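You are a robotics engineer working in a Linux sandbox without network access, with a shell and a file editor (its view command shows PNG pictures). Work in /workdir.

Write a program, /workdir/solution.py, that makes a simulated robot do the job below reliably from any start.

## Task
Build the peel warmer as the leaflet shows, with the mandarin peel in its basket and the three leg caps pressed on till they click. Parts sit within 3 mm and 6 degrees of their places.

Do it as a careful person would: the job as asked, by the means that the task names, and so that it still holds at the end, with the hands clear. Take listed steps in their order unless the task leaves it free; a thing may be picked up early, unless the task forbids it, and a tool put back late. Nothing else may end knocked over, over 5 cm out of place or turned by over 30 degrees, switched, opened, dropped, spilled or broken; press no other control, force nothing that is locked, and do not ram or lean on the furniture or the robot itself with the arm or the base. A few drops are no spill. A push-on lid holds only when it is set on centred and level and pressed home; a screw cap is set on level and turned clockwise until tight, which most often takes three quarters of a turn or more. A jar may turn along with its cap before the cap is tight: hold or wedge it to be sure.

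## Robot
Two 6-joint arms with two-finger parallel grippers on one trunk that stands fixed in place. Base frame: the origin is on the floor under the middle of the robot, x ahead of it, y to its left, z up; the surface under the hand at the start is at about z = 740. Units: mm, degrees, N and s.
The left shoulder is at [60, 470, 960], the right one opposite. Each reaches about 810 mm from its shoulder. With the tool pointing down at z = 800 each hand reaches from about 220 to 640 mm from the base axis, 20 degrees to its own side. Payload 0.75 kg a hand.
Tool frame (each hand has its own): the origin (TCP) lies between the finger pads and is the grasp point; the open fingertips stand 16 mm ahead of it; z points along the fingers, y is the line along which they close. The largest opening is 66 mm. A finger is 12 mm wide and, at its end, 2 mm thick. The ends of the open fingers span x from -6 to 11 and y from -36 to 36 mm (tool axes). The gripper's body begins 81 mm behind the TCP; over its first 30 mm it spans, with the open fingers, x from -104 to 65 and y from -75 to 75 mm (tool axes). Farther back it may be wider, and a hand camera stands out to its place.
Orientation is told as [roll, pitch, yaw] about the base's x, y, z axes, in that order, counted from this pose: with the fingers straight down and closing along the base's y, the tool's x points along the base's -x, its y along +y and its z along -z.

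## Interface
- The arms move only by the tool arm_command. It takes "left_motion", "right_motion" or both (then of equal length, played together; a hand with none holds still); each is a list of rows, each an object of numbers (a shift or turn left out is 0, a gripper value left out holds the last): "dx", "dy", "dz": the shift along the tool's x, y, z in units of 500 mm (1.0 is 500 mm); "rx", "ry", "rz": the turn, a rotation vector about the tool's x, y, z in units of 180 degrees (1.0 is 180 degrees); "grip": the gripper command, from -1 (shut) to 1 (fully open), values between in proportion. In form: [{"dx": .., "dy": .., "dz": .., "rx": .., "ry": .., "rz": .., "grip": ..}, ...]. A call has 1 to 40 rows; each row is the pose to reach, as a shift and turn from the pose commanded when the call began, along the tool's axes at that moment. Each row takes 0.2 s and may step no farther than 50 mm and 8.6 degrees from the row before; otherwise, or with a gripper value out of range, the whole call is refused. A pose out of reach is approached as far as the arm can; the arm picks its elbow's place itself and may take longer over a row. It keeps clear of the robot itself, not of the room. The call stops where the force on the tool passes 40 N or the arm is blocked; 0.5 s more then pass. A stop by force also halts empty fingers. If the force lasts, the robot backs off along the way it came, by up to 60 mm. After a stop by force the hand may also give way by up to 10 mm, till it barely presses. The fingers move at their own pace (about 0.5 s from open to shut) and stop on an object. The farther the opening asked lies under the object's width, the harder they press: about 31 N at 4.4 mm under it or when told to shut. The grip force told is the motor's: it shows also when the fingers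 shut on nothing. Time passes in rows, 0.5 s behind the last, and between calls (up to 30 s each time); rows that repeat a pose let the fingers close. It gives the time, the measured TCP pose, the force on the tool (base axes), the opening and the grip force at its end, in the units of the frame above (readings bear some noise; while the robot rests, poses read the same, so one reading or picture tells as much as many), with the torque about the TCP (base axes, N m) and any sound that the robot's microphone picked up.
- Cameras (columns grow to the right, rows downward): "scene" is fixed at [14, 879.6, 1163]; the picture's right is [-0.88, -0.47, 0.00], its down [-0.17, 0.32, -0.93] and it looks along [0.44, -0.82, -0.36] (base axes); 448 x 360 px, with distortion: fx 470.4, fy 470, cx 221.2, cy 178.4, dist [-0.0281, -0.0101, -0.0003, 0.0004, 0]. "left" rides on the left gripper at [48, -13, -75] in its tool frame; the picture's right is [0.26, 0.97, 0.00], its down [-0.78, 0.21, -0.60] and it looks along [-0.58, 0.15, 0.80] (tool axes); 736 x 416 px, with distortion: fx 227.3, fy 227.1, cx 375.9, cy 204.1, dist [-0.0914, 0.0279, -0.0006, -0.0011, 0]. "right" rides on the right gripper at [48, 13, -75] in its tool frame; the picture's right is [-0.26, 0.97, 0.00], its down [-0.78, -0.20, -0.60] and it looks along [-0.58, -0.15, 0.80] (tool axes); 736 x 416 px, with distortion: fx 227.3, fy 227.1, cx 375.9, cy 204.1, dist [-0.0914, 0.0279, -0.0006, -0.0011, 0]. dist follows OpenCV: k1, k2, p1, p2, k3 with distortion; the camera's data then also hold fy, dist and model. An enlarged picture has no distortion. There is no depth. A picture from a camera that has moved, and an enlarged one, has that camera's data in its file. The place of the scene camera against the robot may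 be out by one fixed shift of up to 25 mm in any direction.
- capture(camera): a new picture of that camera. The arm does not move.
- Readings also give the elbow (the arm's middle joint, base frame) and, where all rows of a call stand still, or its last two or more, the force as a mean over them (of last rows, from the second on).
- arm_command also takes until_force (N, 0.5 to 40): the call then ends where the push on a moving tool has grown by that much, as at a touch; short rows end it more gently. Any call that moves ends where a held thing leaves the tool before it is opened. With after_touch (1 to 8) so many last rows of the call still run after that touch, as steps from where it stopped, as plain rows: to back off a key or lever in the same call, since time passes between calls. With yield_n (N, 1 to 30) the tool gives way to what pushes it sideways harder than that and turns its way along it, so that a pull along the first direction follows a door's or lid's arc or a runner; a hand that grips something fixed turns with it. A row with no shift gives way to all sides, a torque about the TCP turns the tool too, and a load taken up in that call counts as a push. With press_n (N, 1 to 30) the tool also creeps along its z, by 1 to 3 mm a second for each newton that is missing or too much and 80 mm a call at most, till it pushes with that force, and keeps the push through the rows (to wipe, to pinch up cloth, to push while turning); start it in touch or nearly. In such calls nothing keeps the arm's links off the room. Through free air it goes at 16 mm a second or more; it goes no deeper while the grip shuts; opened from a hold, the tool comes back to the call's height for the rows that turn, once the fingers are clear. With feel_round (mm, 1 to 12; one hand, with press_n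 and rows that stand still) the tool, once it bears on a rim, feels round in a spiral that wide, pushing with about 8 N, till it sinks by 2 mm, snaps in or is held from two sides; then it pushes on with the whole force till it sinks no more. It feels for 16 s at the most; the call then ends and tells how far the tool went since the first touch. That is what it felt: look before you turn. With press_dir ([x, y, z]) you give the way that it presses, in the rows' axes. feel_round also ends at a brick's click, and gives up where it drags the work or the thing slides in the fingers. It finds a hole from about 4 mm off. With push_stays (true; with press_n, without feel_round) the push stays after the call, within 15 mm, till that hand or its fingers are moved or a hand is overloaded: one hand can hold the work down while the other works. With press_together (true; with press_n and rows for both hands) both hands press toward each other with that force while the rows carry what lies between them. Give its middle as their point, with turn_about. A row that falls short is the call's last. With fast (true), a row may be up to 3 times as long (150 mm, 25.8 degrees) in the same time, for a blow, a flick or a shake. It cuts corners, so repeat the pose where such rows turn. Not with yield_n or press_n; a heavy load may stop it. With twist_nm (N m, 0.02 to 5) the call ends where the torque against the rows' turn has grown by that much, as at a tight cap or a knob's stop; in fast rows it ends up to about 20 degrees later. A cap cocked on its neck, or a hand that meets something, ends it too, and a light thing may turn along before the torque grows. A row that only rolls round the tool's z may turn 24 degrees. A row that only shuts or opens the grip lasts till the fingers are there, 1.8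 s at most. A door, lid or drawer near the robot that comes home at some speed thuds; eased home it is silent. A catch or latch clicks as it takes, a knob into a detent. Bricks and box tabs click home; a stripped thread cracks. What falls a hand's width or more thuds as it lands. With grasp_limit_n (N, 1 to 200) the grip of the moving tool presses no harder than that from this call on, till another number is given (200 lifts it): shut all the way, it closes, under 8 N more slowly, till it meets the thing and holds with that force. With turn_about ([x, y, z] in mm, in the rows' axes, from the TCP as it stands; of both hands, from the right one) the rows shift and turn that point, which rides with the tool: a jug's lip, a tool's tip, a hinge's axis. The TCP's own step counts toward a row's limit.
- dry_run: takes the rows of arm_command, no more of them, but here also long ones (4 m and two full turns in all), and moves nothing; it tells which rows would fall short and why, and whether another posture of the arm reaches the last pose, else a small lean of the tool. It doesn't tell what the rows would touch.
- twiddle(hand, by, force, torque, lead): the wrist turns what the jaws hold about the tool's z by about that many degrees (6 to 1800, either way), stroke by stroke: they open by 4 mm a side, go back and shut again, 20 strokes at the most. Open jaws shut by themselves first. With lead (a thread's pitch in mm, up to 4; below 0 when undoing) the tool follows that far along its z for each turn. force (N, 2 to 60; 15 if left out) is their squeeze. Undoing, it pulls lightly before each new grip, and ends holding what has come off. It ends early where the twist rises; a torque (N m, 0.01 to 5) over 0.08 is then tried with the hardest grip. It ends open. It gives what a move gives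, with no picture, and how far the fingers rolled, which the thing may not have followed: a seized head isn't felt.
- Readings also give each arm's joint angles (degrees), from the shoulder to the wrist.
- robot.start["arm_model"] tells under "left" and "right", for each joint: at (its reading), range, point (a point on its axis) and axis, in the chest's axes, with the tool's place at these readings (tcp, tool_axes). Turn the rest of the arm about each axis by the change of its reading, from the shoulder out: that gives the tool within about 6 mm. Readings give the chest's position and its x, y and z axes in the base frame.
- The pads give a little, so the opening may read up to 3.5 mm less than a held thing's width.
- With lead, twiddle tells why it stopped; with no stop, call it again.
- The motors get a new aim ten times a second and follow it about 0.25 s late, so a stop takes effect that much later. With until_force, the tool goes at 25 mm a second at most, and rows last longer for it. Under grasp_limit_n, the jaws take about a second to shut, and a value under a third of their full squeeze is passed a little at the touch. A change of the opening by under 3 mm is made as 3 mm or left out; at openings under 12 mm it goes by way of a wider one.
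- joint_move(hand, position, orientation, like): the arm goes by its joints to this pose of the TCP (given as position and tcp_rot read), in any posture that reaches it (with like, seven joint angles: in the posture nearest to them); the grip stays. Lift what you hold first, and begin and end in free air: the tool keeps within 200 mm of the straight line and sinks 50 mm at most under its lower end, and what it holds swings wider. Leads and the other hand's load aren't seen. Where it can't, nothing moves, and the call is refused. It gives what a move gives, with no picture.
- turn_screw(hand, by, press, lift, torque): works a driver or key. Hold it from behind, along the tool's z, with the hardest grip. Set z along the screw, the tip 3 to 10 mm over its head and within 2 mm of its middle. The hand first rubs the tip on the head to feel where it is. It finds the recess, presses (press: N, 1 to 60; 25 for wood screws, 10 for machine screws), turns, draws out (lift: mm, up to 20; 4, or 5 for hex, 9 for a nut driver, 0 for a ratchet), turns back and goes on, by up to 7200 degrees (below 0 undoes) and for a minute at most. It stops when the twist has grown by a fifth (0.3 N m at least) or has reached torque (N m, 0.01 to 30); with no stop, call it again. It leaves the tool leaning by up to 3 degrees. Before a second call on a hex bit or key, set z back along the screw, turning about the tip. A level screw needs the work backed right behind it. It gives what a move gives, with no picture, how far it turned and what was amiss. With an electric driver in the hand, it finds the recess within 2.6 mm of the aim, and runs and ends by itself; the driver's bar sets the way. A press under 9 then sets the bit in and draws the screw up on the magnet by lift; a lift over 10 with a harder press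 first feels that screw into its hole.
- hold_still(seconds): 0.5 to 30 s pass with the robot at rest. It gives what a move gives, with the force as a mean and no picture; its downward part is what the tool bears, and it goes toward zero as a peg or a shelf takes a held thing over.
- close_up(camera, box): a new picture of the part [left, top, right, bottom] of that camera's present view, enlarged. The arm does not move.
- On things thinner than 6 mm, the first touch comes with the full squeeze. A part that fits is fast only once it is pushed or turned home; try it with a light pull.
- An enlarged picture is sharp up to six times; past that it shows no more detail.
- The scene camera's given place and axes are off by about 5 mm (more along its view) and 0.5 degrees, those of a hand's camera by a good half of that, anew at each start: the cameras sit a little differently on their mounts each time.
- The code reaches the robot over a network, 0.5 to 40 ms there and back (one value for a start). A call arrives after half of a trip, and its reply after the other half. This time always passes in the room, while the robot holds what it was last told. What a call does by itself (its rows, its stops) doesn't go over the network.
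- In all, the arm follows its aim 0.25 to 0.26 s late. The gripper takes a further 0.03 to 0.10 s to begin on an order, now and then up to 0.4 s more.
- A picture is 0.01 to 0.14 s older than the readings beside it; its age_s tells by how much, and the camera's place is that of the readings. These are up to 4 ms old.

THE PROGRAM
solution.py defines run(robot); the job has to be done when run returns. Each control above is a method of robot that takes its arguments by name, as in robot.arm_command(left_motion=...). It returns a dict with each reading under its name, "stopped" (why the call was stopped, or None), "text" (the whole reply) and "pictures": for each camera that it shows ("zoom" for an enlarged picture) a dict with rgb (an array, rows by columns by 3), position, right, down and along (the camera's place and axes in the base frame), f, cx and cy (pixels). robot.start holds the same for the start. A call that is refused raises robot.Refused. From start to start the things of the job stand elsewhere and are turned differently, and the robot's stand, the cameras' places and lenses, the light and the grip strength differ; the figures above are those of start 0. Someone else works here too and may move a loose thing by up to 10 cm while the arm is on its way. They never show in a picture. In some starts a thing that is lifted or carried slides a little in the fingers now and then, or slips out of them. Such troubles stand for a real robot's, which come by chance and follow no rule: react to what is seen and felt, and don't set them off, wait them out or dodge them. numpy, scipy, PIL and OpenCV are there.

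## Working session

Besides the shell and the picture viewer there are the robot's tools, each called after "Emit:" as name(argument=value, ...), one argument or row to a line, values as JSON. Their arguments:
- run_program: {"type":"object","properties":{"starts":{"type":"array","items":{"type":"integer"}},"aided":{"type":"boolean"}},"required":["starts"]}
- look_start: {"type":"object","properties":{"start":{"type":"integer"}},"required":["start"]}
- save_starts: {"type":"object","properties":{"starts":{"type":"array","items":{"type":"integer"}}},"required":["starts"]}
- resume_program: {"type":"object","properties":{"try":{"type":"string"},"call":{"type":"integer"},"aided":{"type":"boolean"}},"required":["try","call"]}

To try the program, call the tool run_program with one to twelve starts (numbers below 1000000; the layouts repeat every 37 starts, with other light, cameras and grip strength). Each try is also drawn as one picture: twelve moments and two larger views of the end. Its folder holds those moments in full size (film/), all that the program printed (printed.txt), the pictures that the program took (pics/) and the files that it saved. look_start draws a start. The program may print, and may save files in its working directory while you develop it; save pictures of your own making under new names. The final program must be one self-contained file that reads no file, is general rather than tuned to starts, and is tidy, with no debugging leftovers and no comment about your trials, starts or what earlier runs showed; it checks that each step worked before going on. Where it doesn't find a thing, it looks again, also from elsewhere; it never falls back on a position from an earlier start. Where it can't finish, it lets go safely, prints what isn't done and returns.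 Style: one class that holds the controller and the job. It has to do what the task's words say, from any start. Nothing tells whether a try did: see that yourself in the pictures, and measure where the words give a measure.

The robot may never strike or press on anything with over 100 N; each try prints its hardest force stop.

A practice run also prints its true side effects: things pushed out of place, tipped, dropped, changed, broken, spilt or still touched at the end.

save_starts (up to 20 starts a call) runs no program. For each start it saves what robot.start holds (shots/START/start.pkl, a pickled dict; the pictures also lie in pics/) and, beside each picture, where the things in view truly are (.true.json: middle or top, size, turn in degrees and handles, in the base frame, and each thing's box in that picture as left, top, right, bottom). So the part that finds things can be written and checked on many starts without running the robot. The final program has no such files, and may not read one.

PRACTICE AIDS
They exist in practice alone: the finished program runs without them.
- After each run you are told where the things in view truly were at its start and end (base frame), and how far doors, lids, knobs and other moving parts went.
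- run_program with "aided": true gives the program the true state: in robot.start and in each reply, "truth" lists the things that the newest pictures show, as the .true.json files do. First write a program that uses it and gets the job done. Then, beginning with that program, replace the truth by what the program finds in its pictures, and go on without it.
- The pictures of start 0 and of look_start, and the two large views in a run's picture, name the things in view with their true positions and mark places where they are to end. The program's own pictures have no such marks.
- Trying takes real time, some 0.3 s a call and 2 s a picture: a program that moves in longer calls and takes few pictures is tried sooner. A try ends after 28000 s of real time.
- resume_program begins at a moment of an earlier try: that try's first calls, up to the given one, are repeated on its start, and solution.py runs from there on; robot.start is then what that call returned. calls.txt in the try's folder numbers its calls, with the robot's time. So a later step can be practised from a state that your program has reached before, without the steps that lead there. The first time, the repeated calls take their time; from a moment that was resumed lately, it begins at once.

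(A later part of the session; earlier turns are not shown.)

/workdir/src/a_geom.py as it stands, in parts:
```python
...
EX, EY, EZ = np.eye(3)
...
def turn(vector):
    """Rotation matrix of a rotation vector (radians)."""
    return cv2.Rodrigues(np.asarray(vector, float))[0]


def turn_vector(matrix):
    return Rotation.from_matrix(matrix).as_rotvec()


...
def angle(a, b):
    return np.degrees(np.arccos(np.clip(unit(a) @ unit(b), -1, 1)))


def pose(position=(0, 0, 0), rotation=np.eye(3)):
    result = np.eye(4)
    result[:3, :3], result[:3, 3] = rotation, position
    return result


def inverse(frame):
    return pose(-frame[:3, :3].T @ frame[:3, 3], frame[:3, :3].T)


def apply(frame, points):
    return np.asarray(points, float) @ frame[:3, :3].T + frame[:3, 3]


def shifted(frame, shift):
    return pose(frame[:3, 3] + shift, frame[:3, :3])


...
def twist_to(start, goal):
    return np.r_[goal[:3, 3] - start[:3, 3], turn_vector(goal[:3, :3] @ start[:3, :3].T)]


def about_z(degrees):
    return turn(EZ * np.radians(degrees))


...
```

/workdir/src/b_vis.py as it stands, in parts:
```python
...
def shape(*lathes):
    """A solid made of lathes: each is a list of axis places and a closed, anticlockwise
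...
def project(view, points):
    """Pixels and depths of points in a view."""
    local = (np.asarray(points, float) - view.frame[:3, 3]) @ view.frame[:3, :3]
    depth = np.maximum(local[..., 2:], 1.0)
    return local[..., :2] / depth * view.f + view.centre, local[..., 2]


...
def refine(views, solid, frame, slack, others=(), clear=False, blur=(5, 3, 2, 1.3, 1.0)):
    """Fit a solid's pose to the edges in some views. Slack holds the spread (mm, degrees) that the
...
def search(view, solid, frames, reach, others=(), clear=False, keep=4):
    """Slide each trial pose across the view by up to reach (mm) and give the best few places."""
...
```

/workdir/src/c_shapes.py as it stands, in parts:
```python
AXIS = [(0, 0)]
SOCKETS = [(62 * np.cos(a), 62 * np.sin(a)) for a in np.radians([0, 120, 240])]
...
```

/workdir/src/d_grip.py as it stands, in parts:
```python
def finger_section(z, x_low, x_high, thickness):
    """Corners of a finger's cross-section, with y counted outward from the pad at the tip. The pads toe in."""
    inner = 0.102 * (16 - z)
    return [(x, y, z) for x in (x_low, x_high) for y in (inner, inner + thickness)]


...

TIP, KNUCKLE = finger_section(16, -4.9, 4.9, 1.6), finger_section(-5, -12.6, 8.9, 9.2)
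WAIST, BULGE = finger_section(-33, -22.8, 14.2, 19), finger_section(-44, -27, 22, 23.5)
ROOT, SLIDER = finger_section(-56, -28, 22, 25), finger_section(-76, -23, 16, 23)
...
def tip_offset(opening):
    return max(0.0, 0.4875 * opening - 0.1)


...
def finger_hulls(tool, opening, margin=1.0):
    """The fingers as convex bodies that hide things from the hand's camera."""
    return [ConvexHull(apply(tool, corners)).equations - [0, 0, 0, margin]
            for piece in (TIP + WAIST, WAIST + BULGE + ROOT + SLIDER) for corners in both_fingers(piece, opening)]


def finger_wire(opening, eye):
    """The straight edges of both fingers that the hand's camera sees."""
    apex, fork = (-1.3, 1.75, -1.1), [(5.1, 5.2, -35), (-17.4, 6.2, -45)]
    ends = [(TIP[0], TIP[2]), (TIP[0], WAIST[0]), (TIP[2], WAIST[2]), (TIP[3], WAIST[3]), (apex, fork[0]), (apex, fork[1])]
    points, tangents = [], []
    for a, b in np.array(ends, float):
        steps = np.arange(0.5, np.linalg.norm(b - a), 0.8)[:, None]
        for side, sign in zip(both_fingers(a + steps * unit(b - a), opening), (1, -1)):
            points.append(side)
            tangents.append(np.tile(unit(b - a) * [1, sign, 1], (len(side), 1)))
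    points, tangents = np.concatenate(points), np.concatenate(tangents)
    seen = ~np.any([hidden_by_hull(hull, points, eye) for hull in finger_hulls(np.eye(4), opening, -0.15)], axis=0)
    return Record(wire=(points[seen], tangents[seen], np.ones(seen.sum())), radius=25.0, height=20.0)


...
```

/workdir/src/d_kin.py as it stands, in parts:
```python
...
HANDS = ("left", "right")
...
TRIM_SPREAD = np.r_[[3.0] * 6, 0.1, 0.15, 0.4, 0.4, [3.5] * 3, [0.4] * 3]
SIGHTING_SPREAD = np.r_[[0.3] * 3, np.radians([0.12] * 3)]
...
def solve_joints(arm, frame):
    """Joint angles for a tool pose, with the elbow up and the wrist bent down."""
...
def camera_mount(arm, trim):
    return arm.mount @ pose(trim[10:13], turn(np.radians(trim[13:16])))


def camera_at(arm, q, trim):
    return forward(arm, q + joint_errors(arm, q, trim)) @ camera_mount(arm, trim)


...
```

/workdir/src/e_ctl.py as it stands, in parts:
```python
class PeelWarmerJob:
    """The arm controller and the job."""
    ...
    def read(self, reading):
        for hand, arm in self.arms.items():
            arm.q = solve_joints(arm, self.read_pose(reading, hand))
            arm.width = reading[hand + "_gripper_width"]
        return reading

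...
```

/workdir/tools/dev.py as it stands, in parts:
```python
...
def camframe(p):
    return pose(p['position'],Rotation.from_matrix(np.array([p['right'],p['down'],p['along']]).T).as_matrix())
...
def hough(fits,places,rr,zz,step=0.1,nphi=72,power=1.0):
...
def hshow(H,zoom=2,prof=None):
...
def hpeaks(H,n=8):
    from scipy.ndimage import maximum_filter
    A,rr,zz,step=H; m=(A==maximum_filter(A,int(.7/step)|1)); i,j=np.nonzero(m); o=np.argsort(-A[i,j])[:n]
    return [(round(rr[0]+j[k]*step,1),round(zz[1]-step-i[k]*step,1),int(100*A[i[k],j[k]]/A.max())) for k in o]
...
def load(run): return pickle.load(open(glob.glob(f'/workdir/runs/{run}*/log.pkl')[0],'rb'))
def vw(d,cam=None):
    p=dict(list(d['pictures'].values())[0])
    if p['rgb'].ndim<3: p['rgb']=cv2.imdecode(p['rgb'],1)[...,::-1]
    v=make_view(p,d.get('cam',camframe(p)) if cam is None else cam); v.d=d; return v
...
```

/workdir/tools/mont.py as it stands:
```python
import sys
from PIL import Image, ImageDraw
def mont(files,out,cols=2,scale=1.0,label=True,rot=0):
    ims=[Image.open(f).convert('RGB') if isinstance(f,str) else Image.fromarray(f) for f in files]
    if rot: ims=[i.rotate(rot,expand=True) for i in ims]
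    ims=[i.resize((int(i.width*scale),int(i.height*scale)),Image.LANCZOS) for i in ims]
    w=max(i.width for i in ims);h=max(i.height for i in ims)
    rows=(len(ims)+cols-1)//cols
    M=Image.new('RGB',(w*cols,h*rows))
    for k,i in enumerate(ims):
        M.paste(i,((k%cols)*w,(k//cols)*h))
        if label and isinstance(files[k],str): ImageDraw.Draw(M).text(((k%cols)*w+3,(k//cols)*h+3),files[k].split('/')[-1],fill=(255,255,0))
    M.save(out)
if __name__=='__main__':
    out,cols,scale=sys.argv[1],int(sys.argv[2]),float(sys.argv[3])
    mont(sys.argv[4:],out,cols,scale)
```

Emit:
run_program(
  starts=[0],
  aided=true,
)

```text
start 0: the program ran to its end; ended at 426 s after 162 calls; force stops 0; side effects: none; picture: runs/011_start0/film.png
truly, at the start (base frame, mm): peel warmer base middle [476.0, 67.0, 755.0], turned -89.0 degrees; tealight holder middle [297.0, 232.0, 754.0], turned 115.0 degrees; tealight middle [298.0, 316.0, 756.0], turned 105.0 degrees; glass chimney middle [344.0, 449.0, 774.0], turned 126.0 degrees; brass leg middle [415.0, 215.0, 807.0], turned -90.0 degrees; brass leg middle [480.0, 215.0, 807.0], turned -90.0 degrees; brass leg middle [545.0, 215.0, 807.0], turned -90.0 degrees; pot ring middle [489.0, 375.0, 759.0], turned -90.0 degrees; copper pot middle [510.0, -108.0, 776.0], turned -90.0 degrees; steeping basket middle [565.0, -232.0, 772.0], turned 107.0 degrees; mandarin peel middle [404.0, -107.0, 758.0], turned 103.0 degrees; copper lid middle [447.0, -229.0, 764.0], turned -87.0 degrees; leg cap middle [361.0, -260.0, 757.0], turned 146.0 degrees; leg cap middle [440.0, -305.0, 757.0], turned 78.0 degrees; leg cap middle [317.0, -156.0, 757.0], turned -54.0 degrees; peel warmer parts board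 middle [435.0, -200.0, 744.0], turned -90.0 degrees
truly, at the end (base frame, mm): peel warmer base middle [476.0, 67.0, 755.0], turned -89.0 degrees; tealight holder middle [297.0, 232.0, 754.0], turned 115.0 degrees; tealight middle [298.0, 316.0, 756.0], turned 105.0 degrees; glass chimney middle [344.0, 449.0, 774.0], turned 126.0 degrees; brass leg middle [415.0, 215.0, 807.0], turned -90.0 degrees; brass leg middle [480.0, 215.0, 807.0], turned -90.0 degrees; brass leg middle [545.0, 215.0, 807.0], turned -90.0 degrees; pot ring middle [489.0, 375.0, 759.0], turned -90.0 degrees; copper pot middle [510.0, -108.0, 776.0], turned -90.0 degrees; steeping basket middle [565.0, -232.0, 772.0], turned 107.0 degrees; mandarin peel middle [404.0, -107.0, 758.0], turned 103.0 degrees; copper lid middle [447.0, -229.0, 764.0], turned -87.0 degrees; leg cap middle [361.0, -260.0, 757.0], turned 146.0 degrees; leg cap middle [440.0, -305.0, 757.0], turned 78.0 degrees; leg cap middle [317.0, -156.0, 757.0], turned -54.0 degrees; peel warmer parts board middle [435.0, 330.0, 753.0], turned -90.0 degrees
cal [470.1  71.3 740. ] 1.2 rms [0.9 0.7 0.8 0.8 1.  0.7] 14
[-0.8, -0.1, 0.0, 3.5, 2.5, 0.2, 0.0, 0.0, 0.2, -0.1, 2.0, 3.1, -2.3, -0.2, -0.3, -0.2] [ 42.8 -10.5 -73.8] [ 46.4 -11.3 -77.7]
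[-1.7, -0.3, 0.6, 5.3, 1.5, -0.3, 0.0, -0.1, -0.3, 0.1, -2.4, -0.5, -6.6, 0.1, 0.1, 0.1] [ 47.2  10.9 -76.5] [ 53.3  12.1 -79.8]
```

```bash
cd /workdir && cat > scratch/c1.py <<'E'
exec(open('/workdir/tools/dev.py').read())
exec(open('/workdir/src/e_ctl.py').read())
class R: start=pickle.load(open('shots/0/start.pkl','rb'))
j=PeelWarmerJob(R)
print({k:np.array(v) for k,v in R.start['arm_model']['left'].items() if k in('point','tcp','axis')})
L=load('011'); S=[d for d in L if 'sightings' in d][0]['sightings']
for d in load('010'):
    if d.get('found',0)>.45:
        a=j.arms[d['h']]; p=d['pictures']['zoom']; S.append((d['h'],solve_joints(a,camframe(p)@inverse(a.mount)),inverse(d['cam'])@d['fit']))
D=pickle.load(open('scratch/cal.pkl','rb'))
for h in HANDS:
    for v in D[0,h]: a=j.arms[h]; S.append((h,solve_joints(a,v['cam']@inverse(a.mount)),inverse(v['cam'])@v['obj']))
B=pose([476,67,740],about_z(1.1))
for h in HANDS:
  a=j.arms[h]; l0=a.links.copy(); s0=a.shoulder.copy()
  for name,sg in(('plain',[0]*9),('scale',[3]+[0]*8),('links',[0,5,5]+[0]*6),('shoulder',[0,0,0,10,10,10,0,0,0]),('tilt',[0]*6+[2,2,0])):
    sg=np.array(sg,float)
    def res(x):
        e=x[16:]*sg; a.links=l0+[e[1],e[2],0]; a.shoulder=s0+e[3:6]; o=[]; W=pose(s0)@pose(rotation=turn(np.radians([e[6],e[7],0])))@pose(-s0)
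        for hh,q,Z in S:
            if hh==h:
                Z=Z.copy(); Z[:3,3]*=1+e[0]/100; o.append(twist_to(B,W@camera_at(a,q,x[:16])@Z)/SIGHTING_SPREAD)
        return np.r_[np.ravel(o),x[:16]/TRIM_SPREAD,x[16:]]
    f=least_squares(res,np.zeros(25),loss='soft_l1'); r=f.fun[:-25].reshape(-1,6)
    print(h,name,len(r),'cost %.0f'%f.cost,np.sqrt((r**2).mean(0)),f.x[:10],camera_mount(a,f.x[:16])[:3,3],(f.x[16:]*sg)[sg>0])
E
python3 scratch/c1.py
```

```text
{'point': array([[ 60. , 470. , -48. ],
       [ 60. , 470. ,   0. ],
       [ 60. , 470. ,   0. ],
       [138.3, 402. , 287.7],
       [289.2, 270.8, 283.6],
       [364.6, 205.2, 281.5],
       [363.4, 206.3, 176.8]]), 'axis': array([[ 0.  ,  0.  , -1.  ],
       [ 0.66,  0.75,  0.  ],
       [ 0.  ,  0.  ,  0.  ],
       [ 0.66,  0.75,  0.  ],
       [-0.75,  0.66,  0.02],
       [ 0.66,  0.75, -0.  ],
       [ 0.01, -0.01,  1.  ]]), 'tcp': array([362.3, 207.3,  81.8])}
left plain 66 cost 148 [1.33 1.47 0.89 1.28 1.12 0.42] [-0.78  2.34 -1.21  3.57  2.87  0.29 -0.09 -0.12 -0.35 -0.41] [ 45.01 -10.96 -79.63] []
left scale 66 cost 148 [1.32 1.46 0.86 1.27 1.11 0.42] [-0.78  2.31 -1.18  3.57  2.87  0.29 -0.09 -0.13 -0.35 -0.41] [ 45.13 -10.99 -80.31] [0.25]
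left links 66 cost 90 [0.78 0.71 1.01 0.93 0.81 0.49] [-0.76  0.44 -0.3   3.54  2.73  0.32  0.01 -0.04 -0.3  -0.33] [ 45.97 -11.42 -75.87] [2.28 3.28]
left shoulder 66 cost 76 [0.71 0.64 0.7  0.77 0.87 0.46] [-0.96  0.31 -0.16  3.54  2.63  0.13  0.01 -0.03 -0.02 -0.23] [ 46.31 -11.75 -77.82] [ 5.71 -2.53 -0.38]
left tilt 66 cost 139 [0.98 1.01 0.98 1.56 1.28 0.42] [-0.79  3.18 -1.39  3.54  2.74  0.28 -0.09 -0.05 -0.05 -0.19] [ 44.87 -10.86 -79.39] [-0.6  -0.75]
right plain 67 cost 105 [0.81 0.82 0.86 0.88 1.05 0.54] [-2.3  -0.21  0.31  5.26  1.45 -0.69 -0.   -0.03 -0.26 -0.12] [ 53.34  11.13 -79.13] []
right scale 67 cost 98 [0.85 0.74 0.8  0.86 1.03 0.52] [-2.29 -0.09  0.16  5.25  1.46 -0.67 -0.01  0.   -0.26 -0.15] [ 52.95  11.02 -77.18] [-0.73]
right links 67 cost 102 [0.81 0.85 0.79 0.83 1.11 0.53] [-2.29 -0.86  0.58  5.25  1.44 -0.69  0.04 -0.03 -0.25 -0.12] [ 53.29  11.13 -79.1 ] [-0.82  1.45]
right shoulder 67 cost 68 [0.54 0.55 0.87 0.66 0.7  0.35] [-1.57 -0.17  0.07  5.27  1.49 -0.07 -0.    0.02 -0.35 -0.25] [ 53.25  12.63 -79.79] [ 6.79 -5.02 -0.59]
right tilt 67 cost 99 [0.81 0.86 0.74 0.93 1.03 0.52] [-2.28  0.26  0.31  5.29  1.37 -0.64  0.   -0.01  0.02 -0.  ] [ 53.17  10.87 -79.03] [ 0.35 -0.43]
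```

```bash
cd /workdir && python3 - <<'E'
s=open('/workdir/src/d_grip.py').read()
s=s.replace("finger_section(16, -4.9, 4.9, 1.6), finger_section(-5, -12.6, 8.9, 9.2)","finger_section(16, -5.03, 5.03, 1.63), finger_section(-5, -12.7, 9, 9.2)")
s=s.replace("finger_section(-33, -22.8, 14.2, 19)","finger_section(-33, -23, 14.3, 18.8)").replace("0.4875 * opening - 0.1","opening / 2 - 0.1")
s=s.replace("(-1.3, 1.75, -1.1), [(5.1, 5.2, -35), (-17.4, 6.2, -45)]","(-1.33, 1.8, -1.55), [(5.25, 5.35, -36.3), (-17.8, 6.4, -46.6)]")
open('/workdir/src/d_grip.py','w').write(s)
E
cat > scratch/v1.py <<'E'
exec(open('/workdir/tools/dev.py').read())
L=load('011')
def crop(d,k=1.25):
    v=vw(d); u=project(v,apply(d['guess'],[0,0,0]))[0]; return np.ascontiguousarray(v.rgb[::-1,::-1][:,140:596])
ims=[]
for n in sys.argv[1:]:
    G=[d for d in L if n==d['tag'].split(' ')[-1] and 'guess' in d]; print(n,len(G),[int(angle(d['guess'][:3,3]-d['cam'][:3,3],-EZ)) for d in G]); ims+=[crop(d) for d in (G[:3]+G[4:5])]
mont(ims,'scratch/a.png',4)
E
python3 scratch/v1.py holder tealight chimney
```

```text
holder 5 [61, 59, 41, 40, 7]
tealight 5 [61, 60, 47, 31, 9]
chimney 5 [72, 50, 42, 31, 5]
```

View /workdir/scratch/a.png

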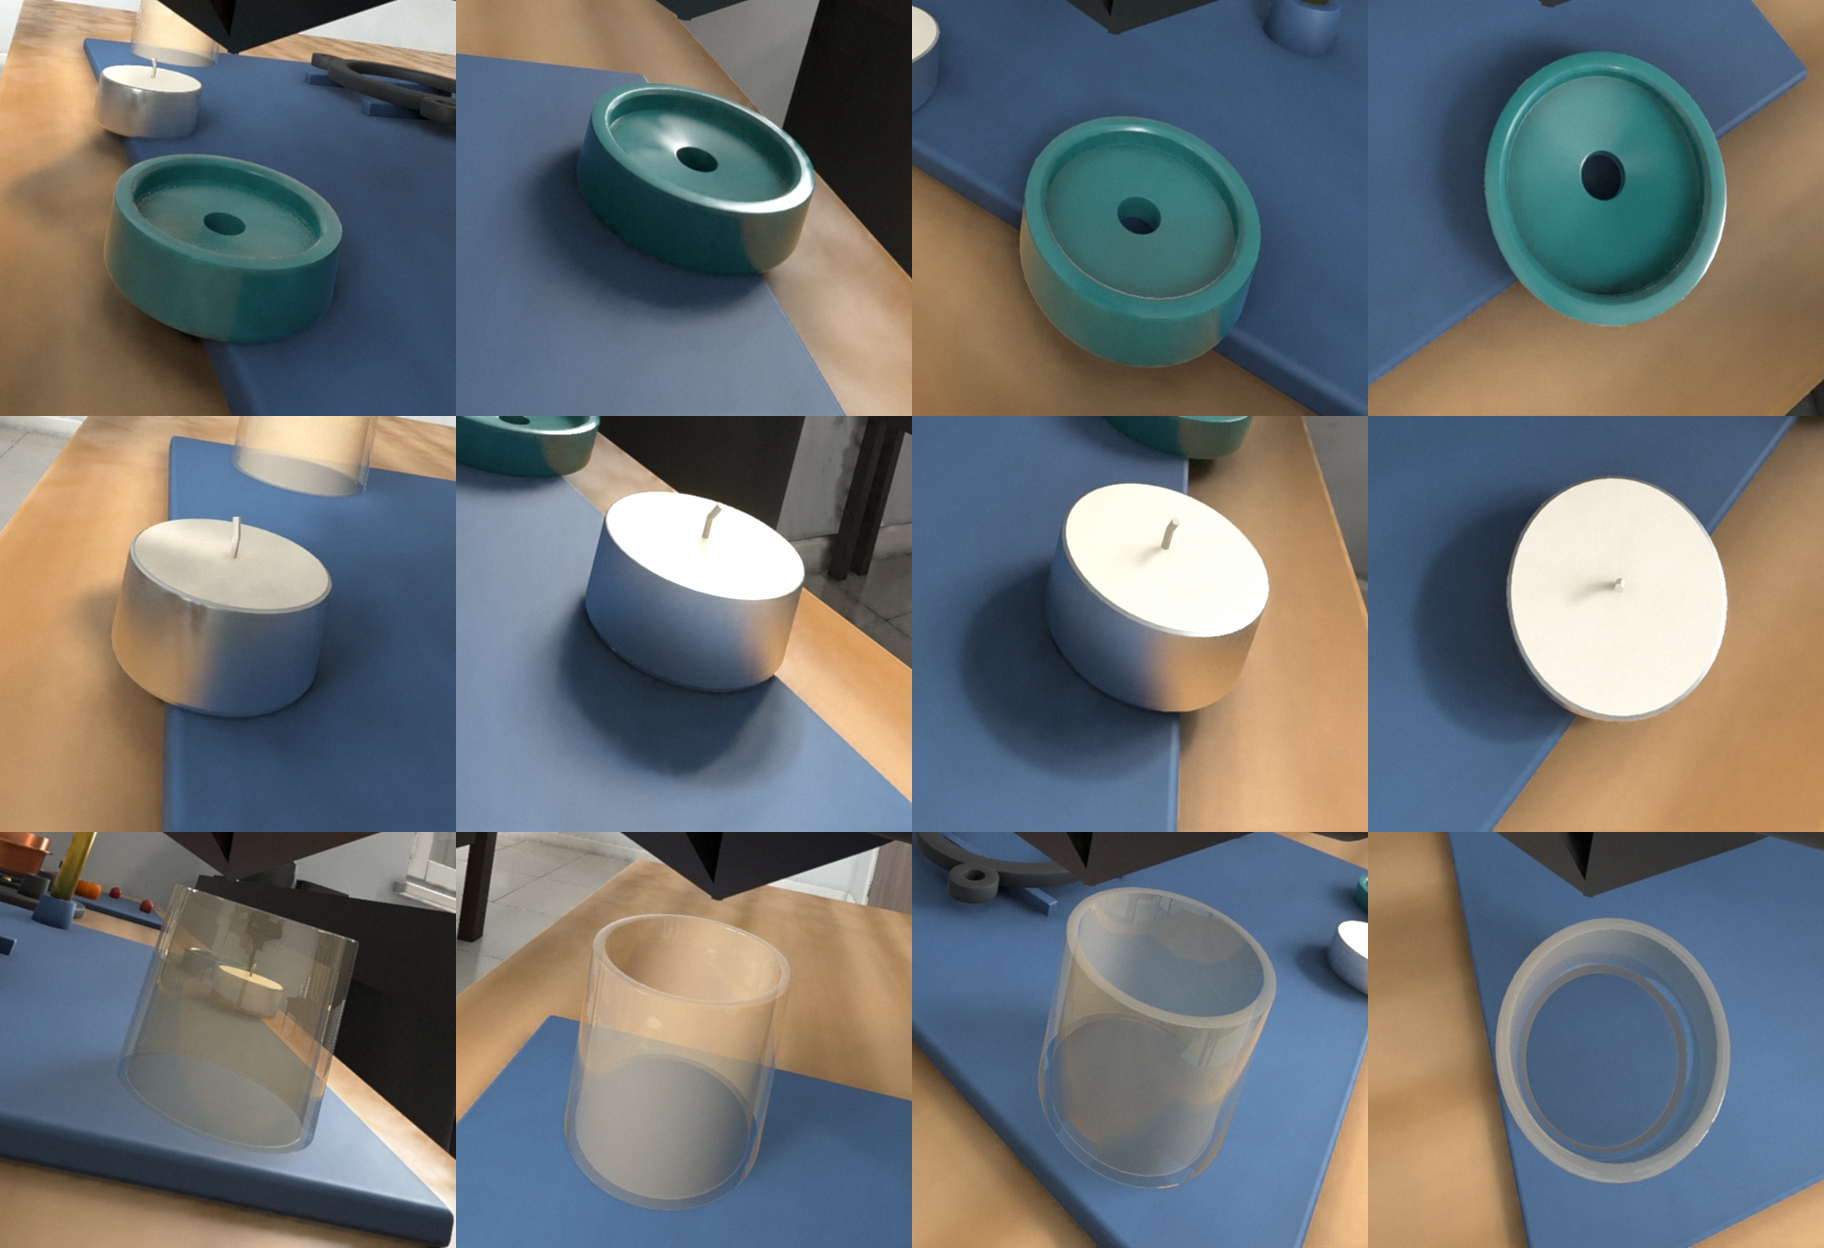

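```bash
cd /workdir && python3 scratch/v1.py leg ring pot basket && cp scratch/a.png scratch/b.png && python3 scratch/v1.py peel lid cap
```

```text
leg 5 [65, 61, 45, 30, 9]
ring 5 [70, 56, 50, 37, 7]
pot 5 [63, 63, 44, 35, 8]
basket 5 [63, 53, 53, 35, 8]
peel 5 [65, 54, 55, 36, 9]
lid 5 [74, 64, 54, 36, 8]
cap 9 [65, 55, 36, 66, 55, 36, 66, 55, 36]
```

View /workdir/scratch/b.png

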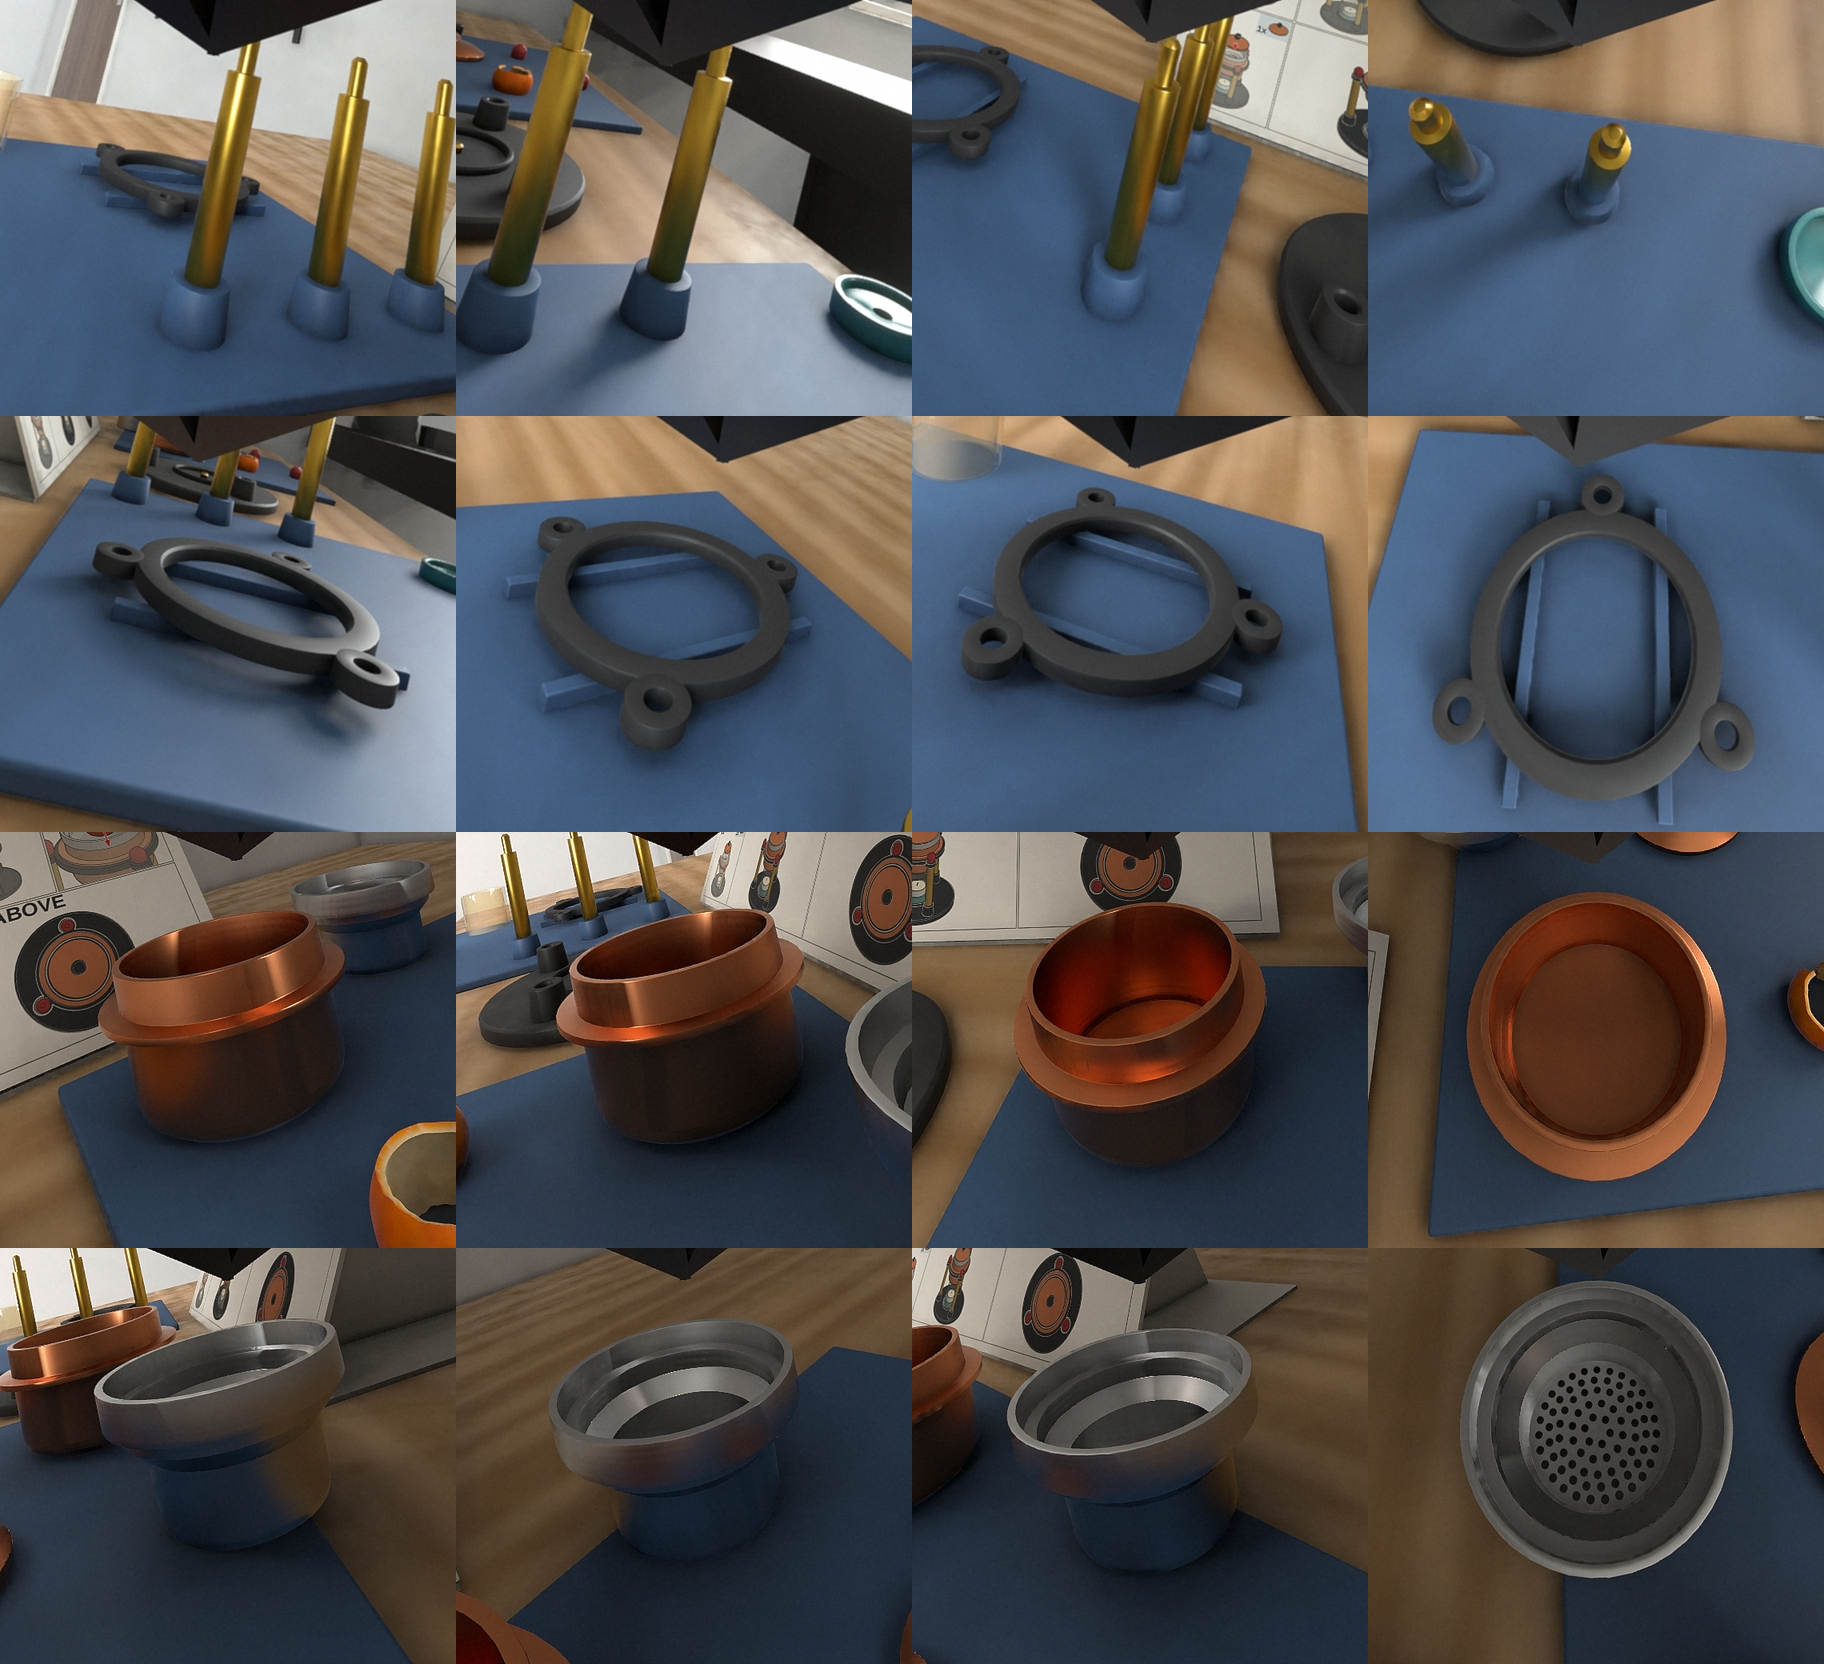

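View /workdir/scratch/a.png

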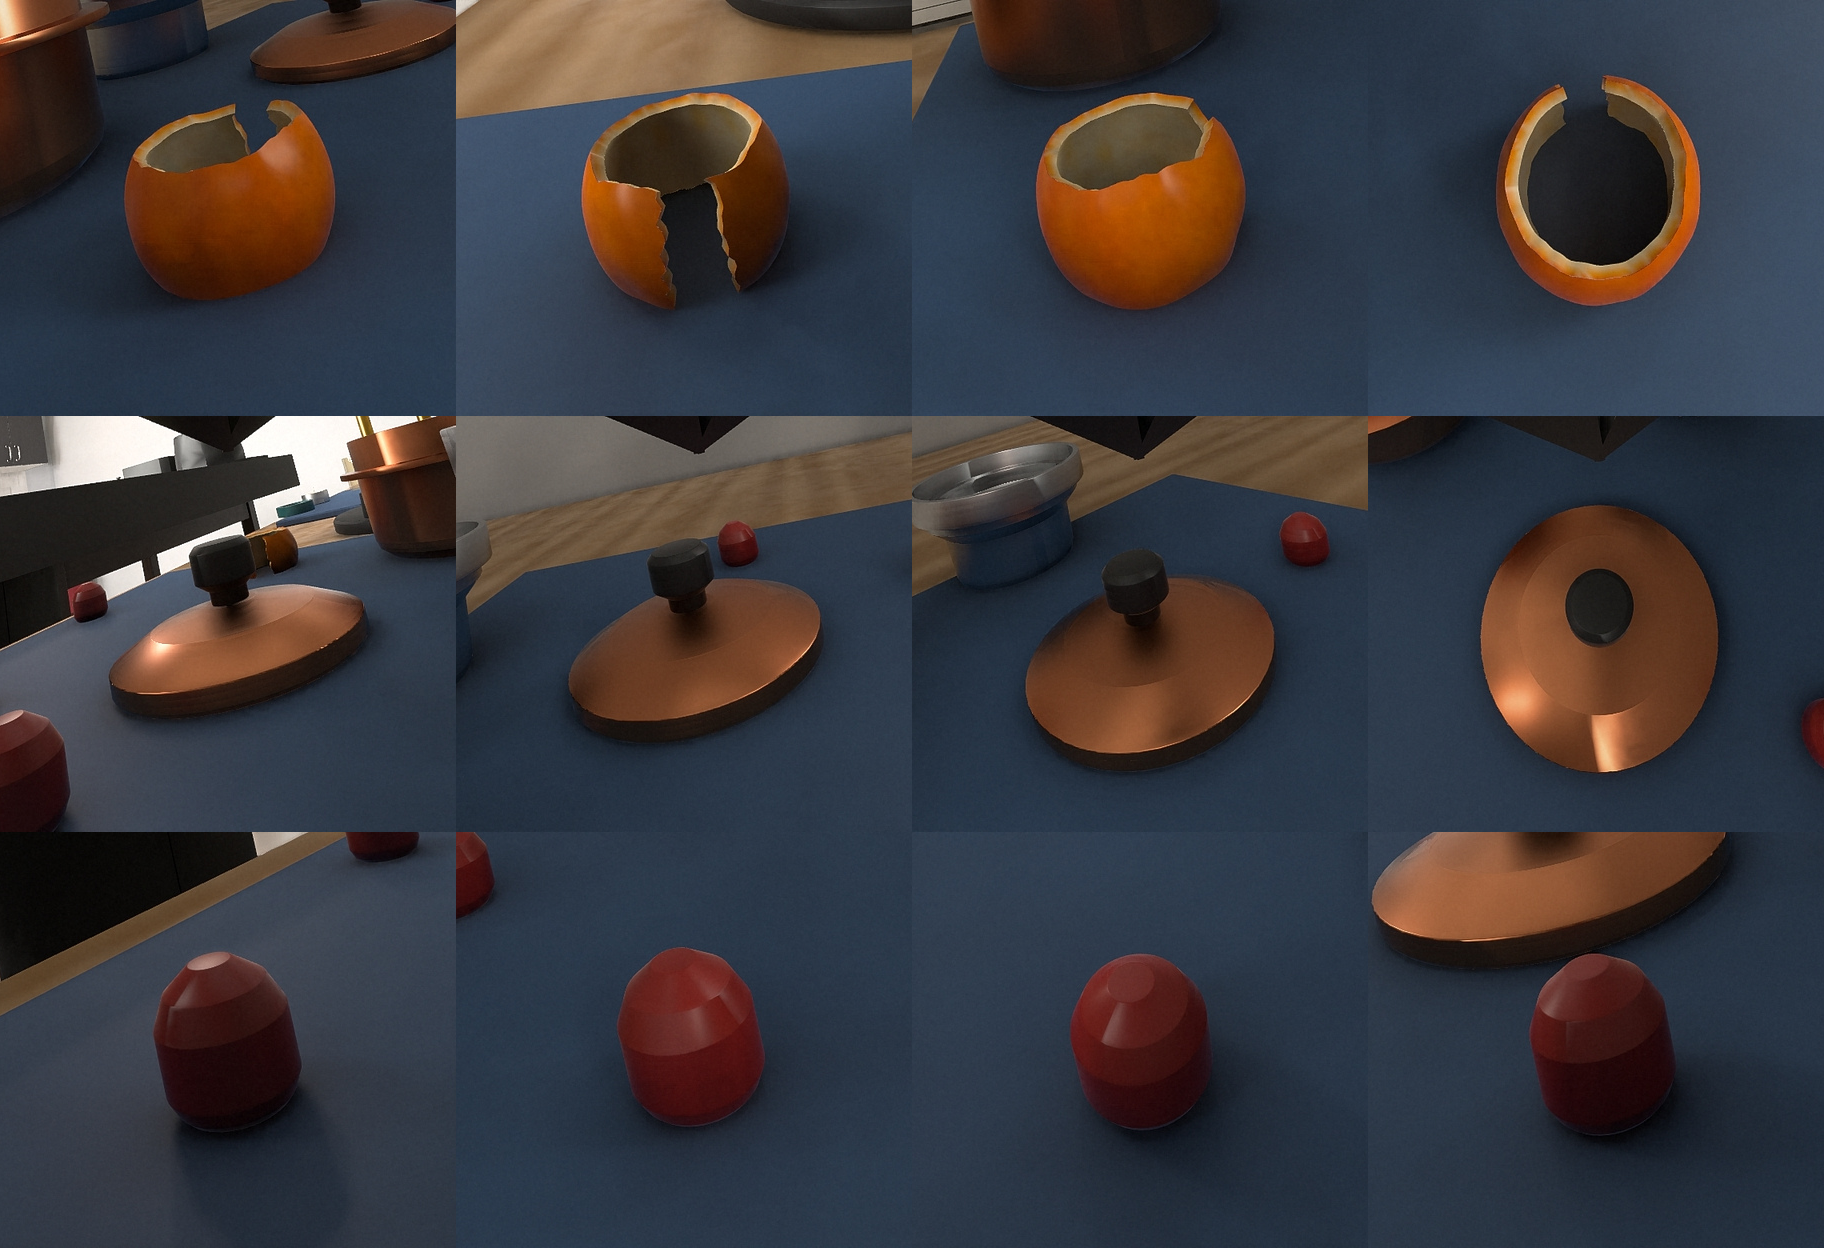

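```bash
cd /workdir && cat > scratch/p1.py <<'E'
exec(open('/workdir/tools/dev.py').read())
L=load('011')
R={'holder':[(4.2,0),(24,0),(24,12,1),(20,12,1),(20,8,.5),(4.2,8,1)],
'tealight':[(0,0),(19,0),(19,16,1),(0,16)],
'chimney':[(26,0,1),(29,0,1),(29,52,1),(26,52,1)],
'leg':[(0,18),(7.5,18),(7.5,100,1),(4,100),(4,116),(2,119),(0,119)],
'ring':[(41.5,0),(53,0),(53,8,.3),(41.5,8,.3)],
'pot':[(0,0),(40,0),(40,40),(50,40),(50,43,1),(40,43),(40,56,1),(37.5,56,1),(37.5,3),(0,3)],
'basket':[(0,0),(32,0),(32,30),(43,35),(43,49,1),(40,49,1),(40,42),(30,30),(30,2),(0,2)],
'lid':[(0,0),(39.5,0),(39.5,5.5,1),(5,14),(5,22),(9,22),(9,33,.5),(0,33)],
'cap':[(0,0),(8,0),(9,1.5),(9,10,.5),(7.2,14.5,.5),(3,18,.5),(0,18)],
'peel':[(12,0),(15,0),(17.5,6),(18,10),(17.5,14),(15,20,1),(12,20,1),(15,10)]}
F={};ims=[]
for n,P in R.items():
    G=[d for d in L if n==d['tag'].split(' ')[-1] and 'guess' in d][:5 if n!='cap' else 3]; V=[vw(d) for d in G]
    for v in V: v.fingers=finger_hulls(v.d['tool'],0)
    S=shape((AXIS,P)); T=G[0]['guess']
    if n=='ring': S=shape((AXIS,P),(SOCKETS,[(4.6,0),(10.5,0),(10.5,8,.3),(4.6,8,1)])); T=shifted(T,[-7,0,0])
    best=None
    for v in V[-2:]:
        for c in search(v,S,[T],12,keep=1)+[T]:
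            r=refine(V,S,c,(1.0 if n=='leg' else 2,.5),clear=n=='chimney',blur=(14,10,7,5,3,2))
            if best is None or r.found>best.found: best=r
    T=best.frame; print(n,round(best.found,2),T[:3,3]-G[0]['guess'][:3,3],np.degrees(turn_vector(T[:3,:3]))); F[n]=[(v,T) for v in V]
    if n in sys.argv:
        H=hough(F[n],AXIS,(0,S.radius+3 if n!='ring' else 58),(-3,S.height+4),step=.1 if S.radius<30 else .2,nphi=36); im=hshow(H,2 if S.radius>12 else 3,P); ims.append(im); print('   ',hpeaks(H,12))
pickle.dump({n:[(L.index(v.d) if 0 else [i for i,d in enumerate(L) if d is v.d][0],T) for v,T in f] for n,f in F.items()},open('scratch/F.pkl','wb'))
mont(ims,'scratch/a.png',3)
E
python3 scratch/p1.py holder pot basket lid ring cap | sed 's/np.float64//g'
```

```text
holder 0.63 [-0.43 -1.06 -0.21] [ 0.18 -0.16 -0.  ]
    [((4.5), (7.2), 99), ((24.2), (12.2), 83), ((20.0), (11.6), 75), ((21.1), (12.4), 70), ((21.5), (10.4), 63), ((19.7), (13.6), 49), ((24.4), (9.7), 47), ((20.3), (7.5), 46), ((19.4), (9.1), 45), ((20.2), (6.3), 44), ((21.3), (6.7), 44), ((21.7), (5.3), 43)]
tealight 0.67 [-1.06 -1.28  0.34] [-0.12  0.22  0.  ]
chimney 0.63 [-2.21 -1.57 -0.1 ] [-0.19  0.12  0.  ]
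leg 0.73 [-0.18  0.12 -0.07] [0.1  0.04 0.  ]
ring 0.47 [-11.26  -0.93  -0.6 ] [-0.14 -0.04 -0.  ]
    [((43.4), (7.2), 100), ((43.4), (6.6), 99), ((54.6), (7.6), 82), ((43.0), (0.4), 68), ((42.4), (1.4), 67), ((44.8), (-1.0), 57), ((44.6), (2.6), 56), ((39.2), (10.6), 49), ((39.0), (9.8), 46), ((37.8), (9.4), 46), ((38.8), (9.2), 45), ((54.0), (-1.0), 45)]
pot 0.56 [ 0.16  0.41 -1.02] [ 0.58 -0.27  0.  ]
    [((39.0), (56.6), 100), ((40.2), (55.2), 91), ((41.6), (56.2), 83), ((50.2), (41.0), 70), ((39.8), (2.2), 54), ((39.4), (2.6), 53), ((43.4), (54.4), 49), ((41.0), (4.0), 49), ((42.0), (41.2), 48), ((42.2), (41.8), 48), ((45.0), (53.8), 48), ((49.6), (44.4), 44)]
basket 0.67 [ 0.62 -0.7  -0.42] [-0.22 -0.08  0.  ]
    [((43.0), (48.8), 100), ((40.4), (49.0), 81), ((41.8), (48.0), 69), ((35.4), (38.4), 59), ((36.6), (30.0), 56), ((36.0), (30.2), 56), ((35.6), (30.8), 56), ((34.4), (31.8), 53), ((34.6), (31.4), 53), ((28.2), (23.6), 51), ((1.2), (26.0), 47), ((27.6), (24.4), 47)]
lid 0.64 [ 0.01 -0.33 -0.48] [-0.33 -0.06  0.  ]
    [((39.6), (5.4), 100), ((10.0), (30.8), 86), ((8.0), (32.8), 63), ((10.2), (22.0), 61), ((40.4), (1.4), 56), ((40.6), (0.6), 49), ((26.2), (11.8), 48), ((9.2), (34.4), 42), ((10.2), (27.2), 40), ((10.2), (25.0), 40), ((10.4), (26.2), 40), ((8.6), (35.6), 39)]
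cap 0.55 [-0.45  0.48 -0.88] [ 0.07 -0.03  0.  ]
    [((3.1), (17.6), 100), ((7.2), (14.6), 98), ((9.1), (10.5), 75), ((8.5), (0.6), 68), ((9.3), (2.6), 60), ((7.5), (-1.2), 49), ((6.0), (-1.2), 47), ((5.6), (-1.4), 47), ((6.4), (-0.9), 47), ((0.0), (4.9), 45), ((0.7), (18.6), 42), ((0.0), (18.7), 40)]
peel 0.39 [ 0.23  0.82 -1.95] [ 0.09 -0.05 -0.  ]
```

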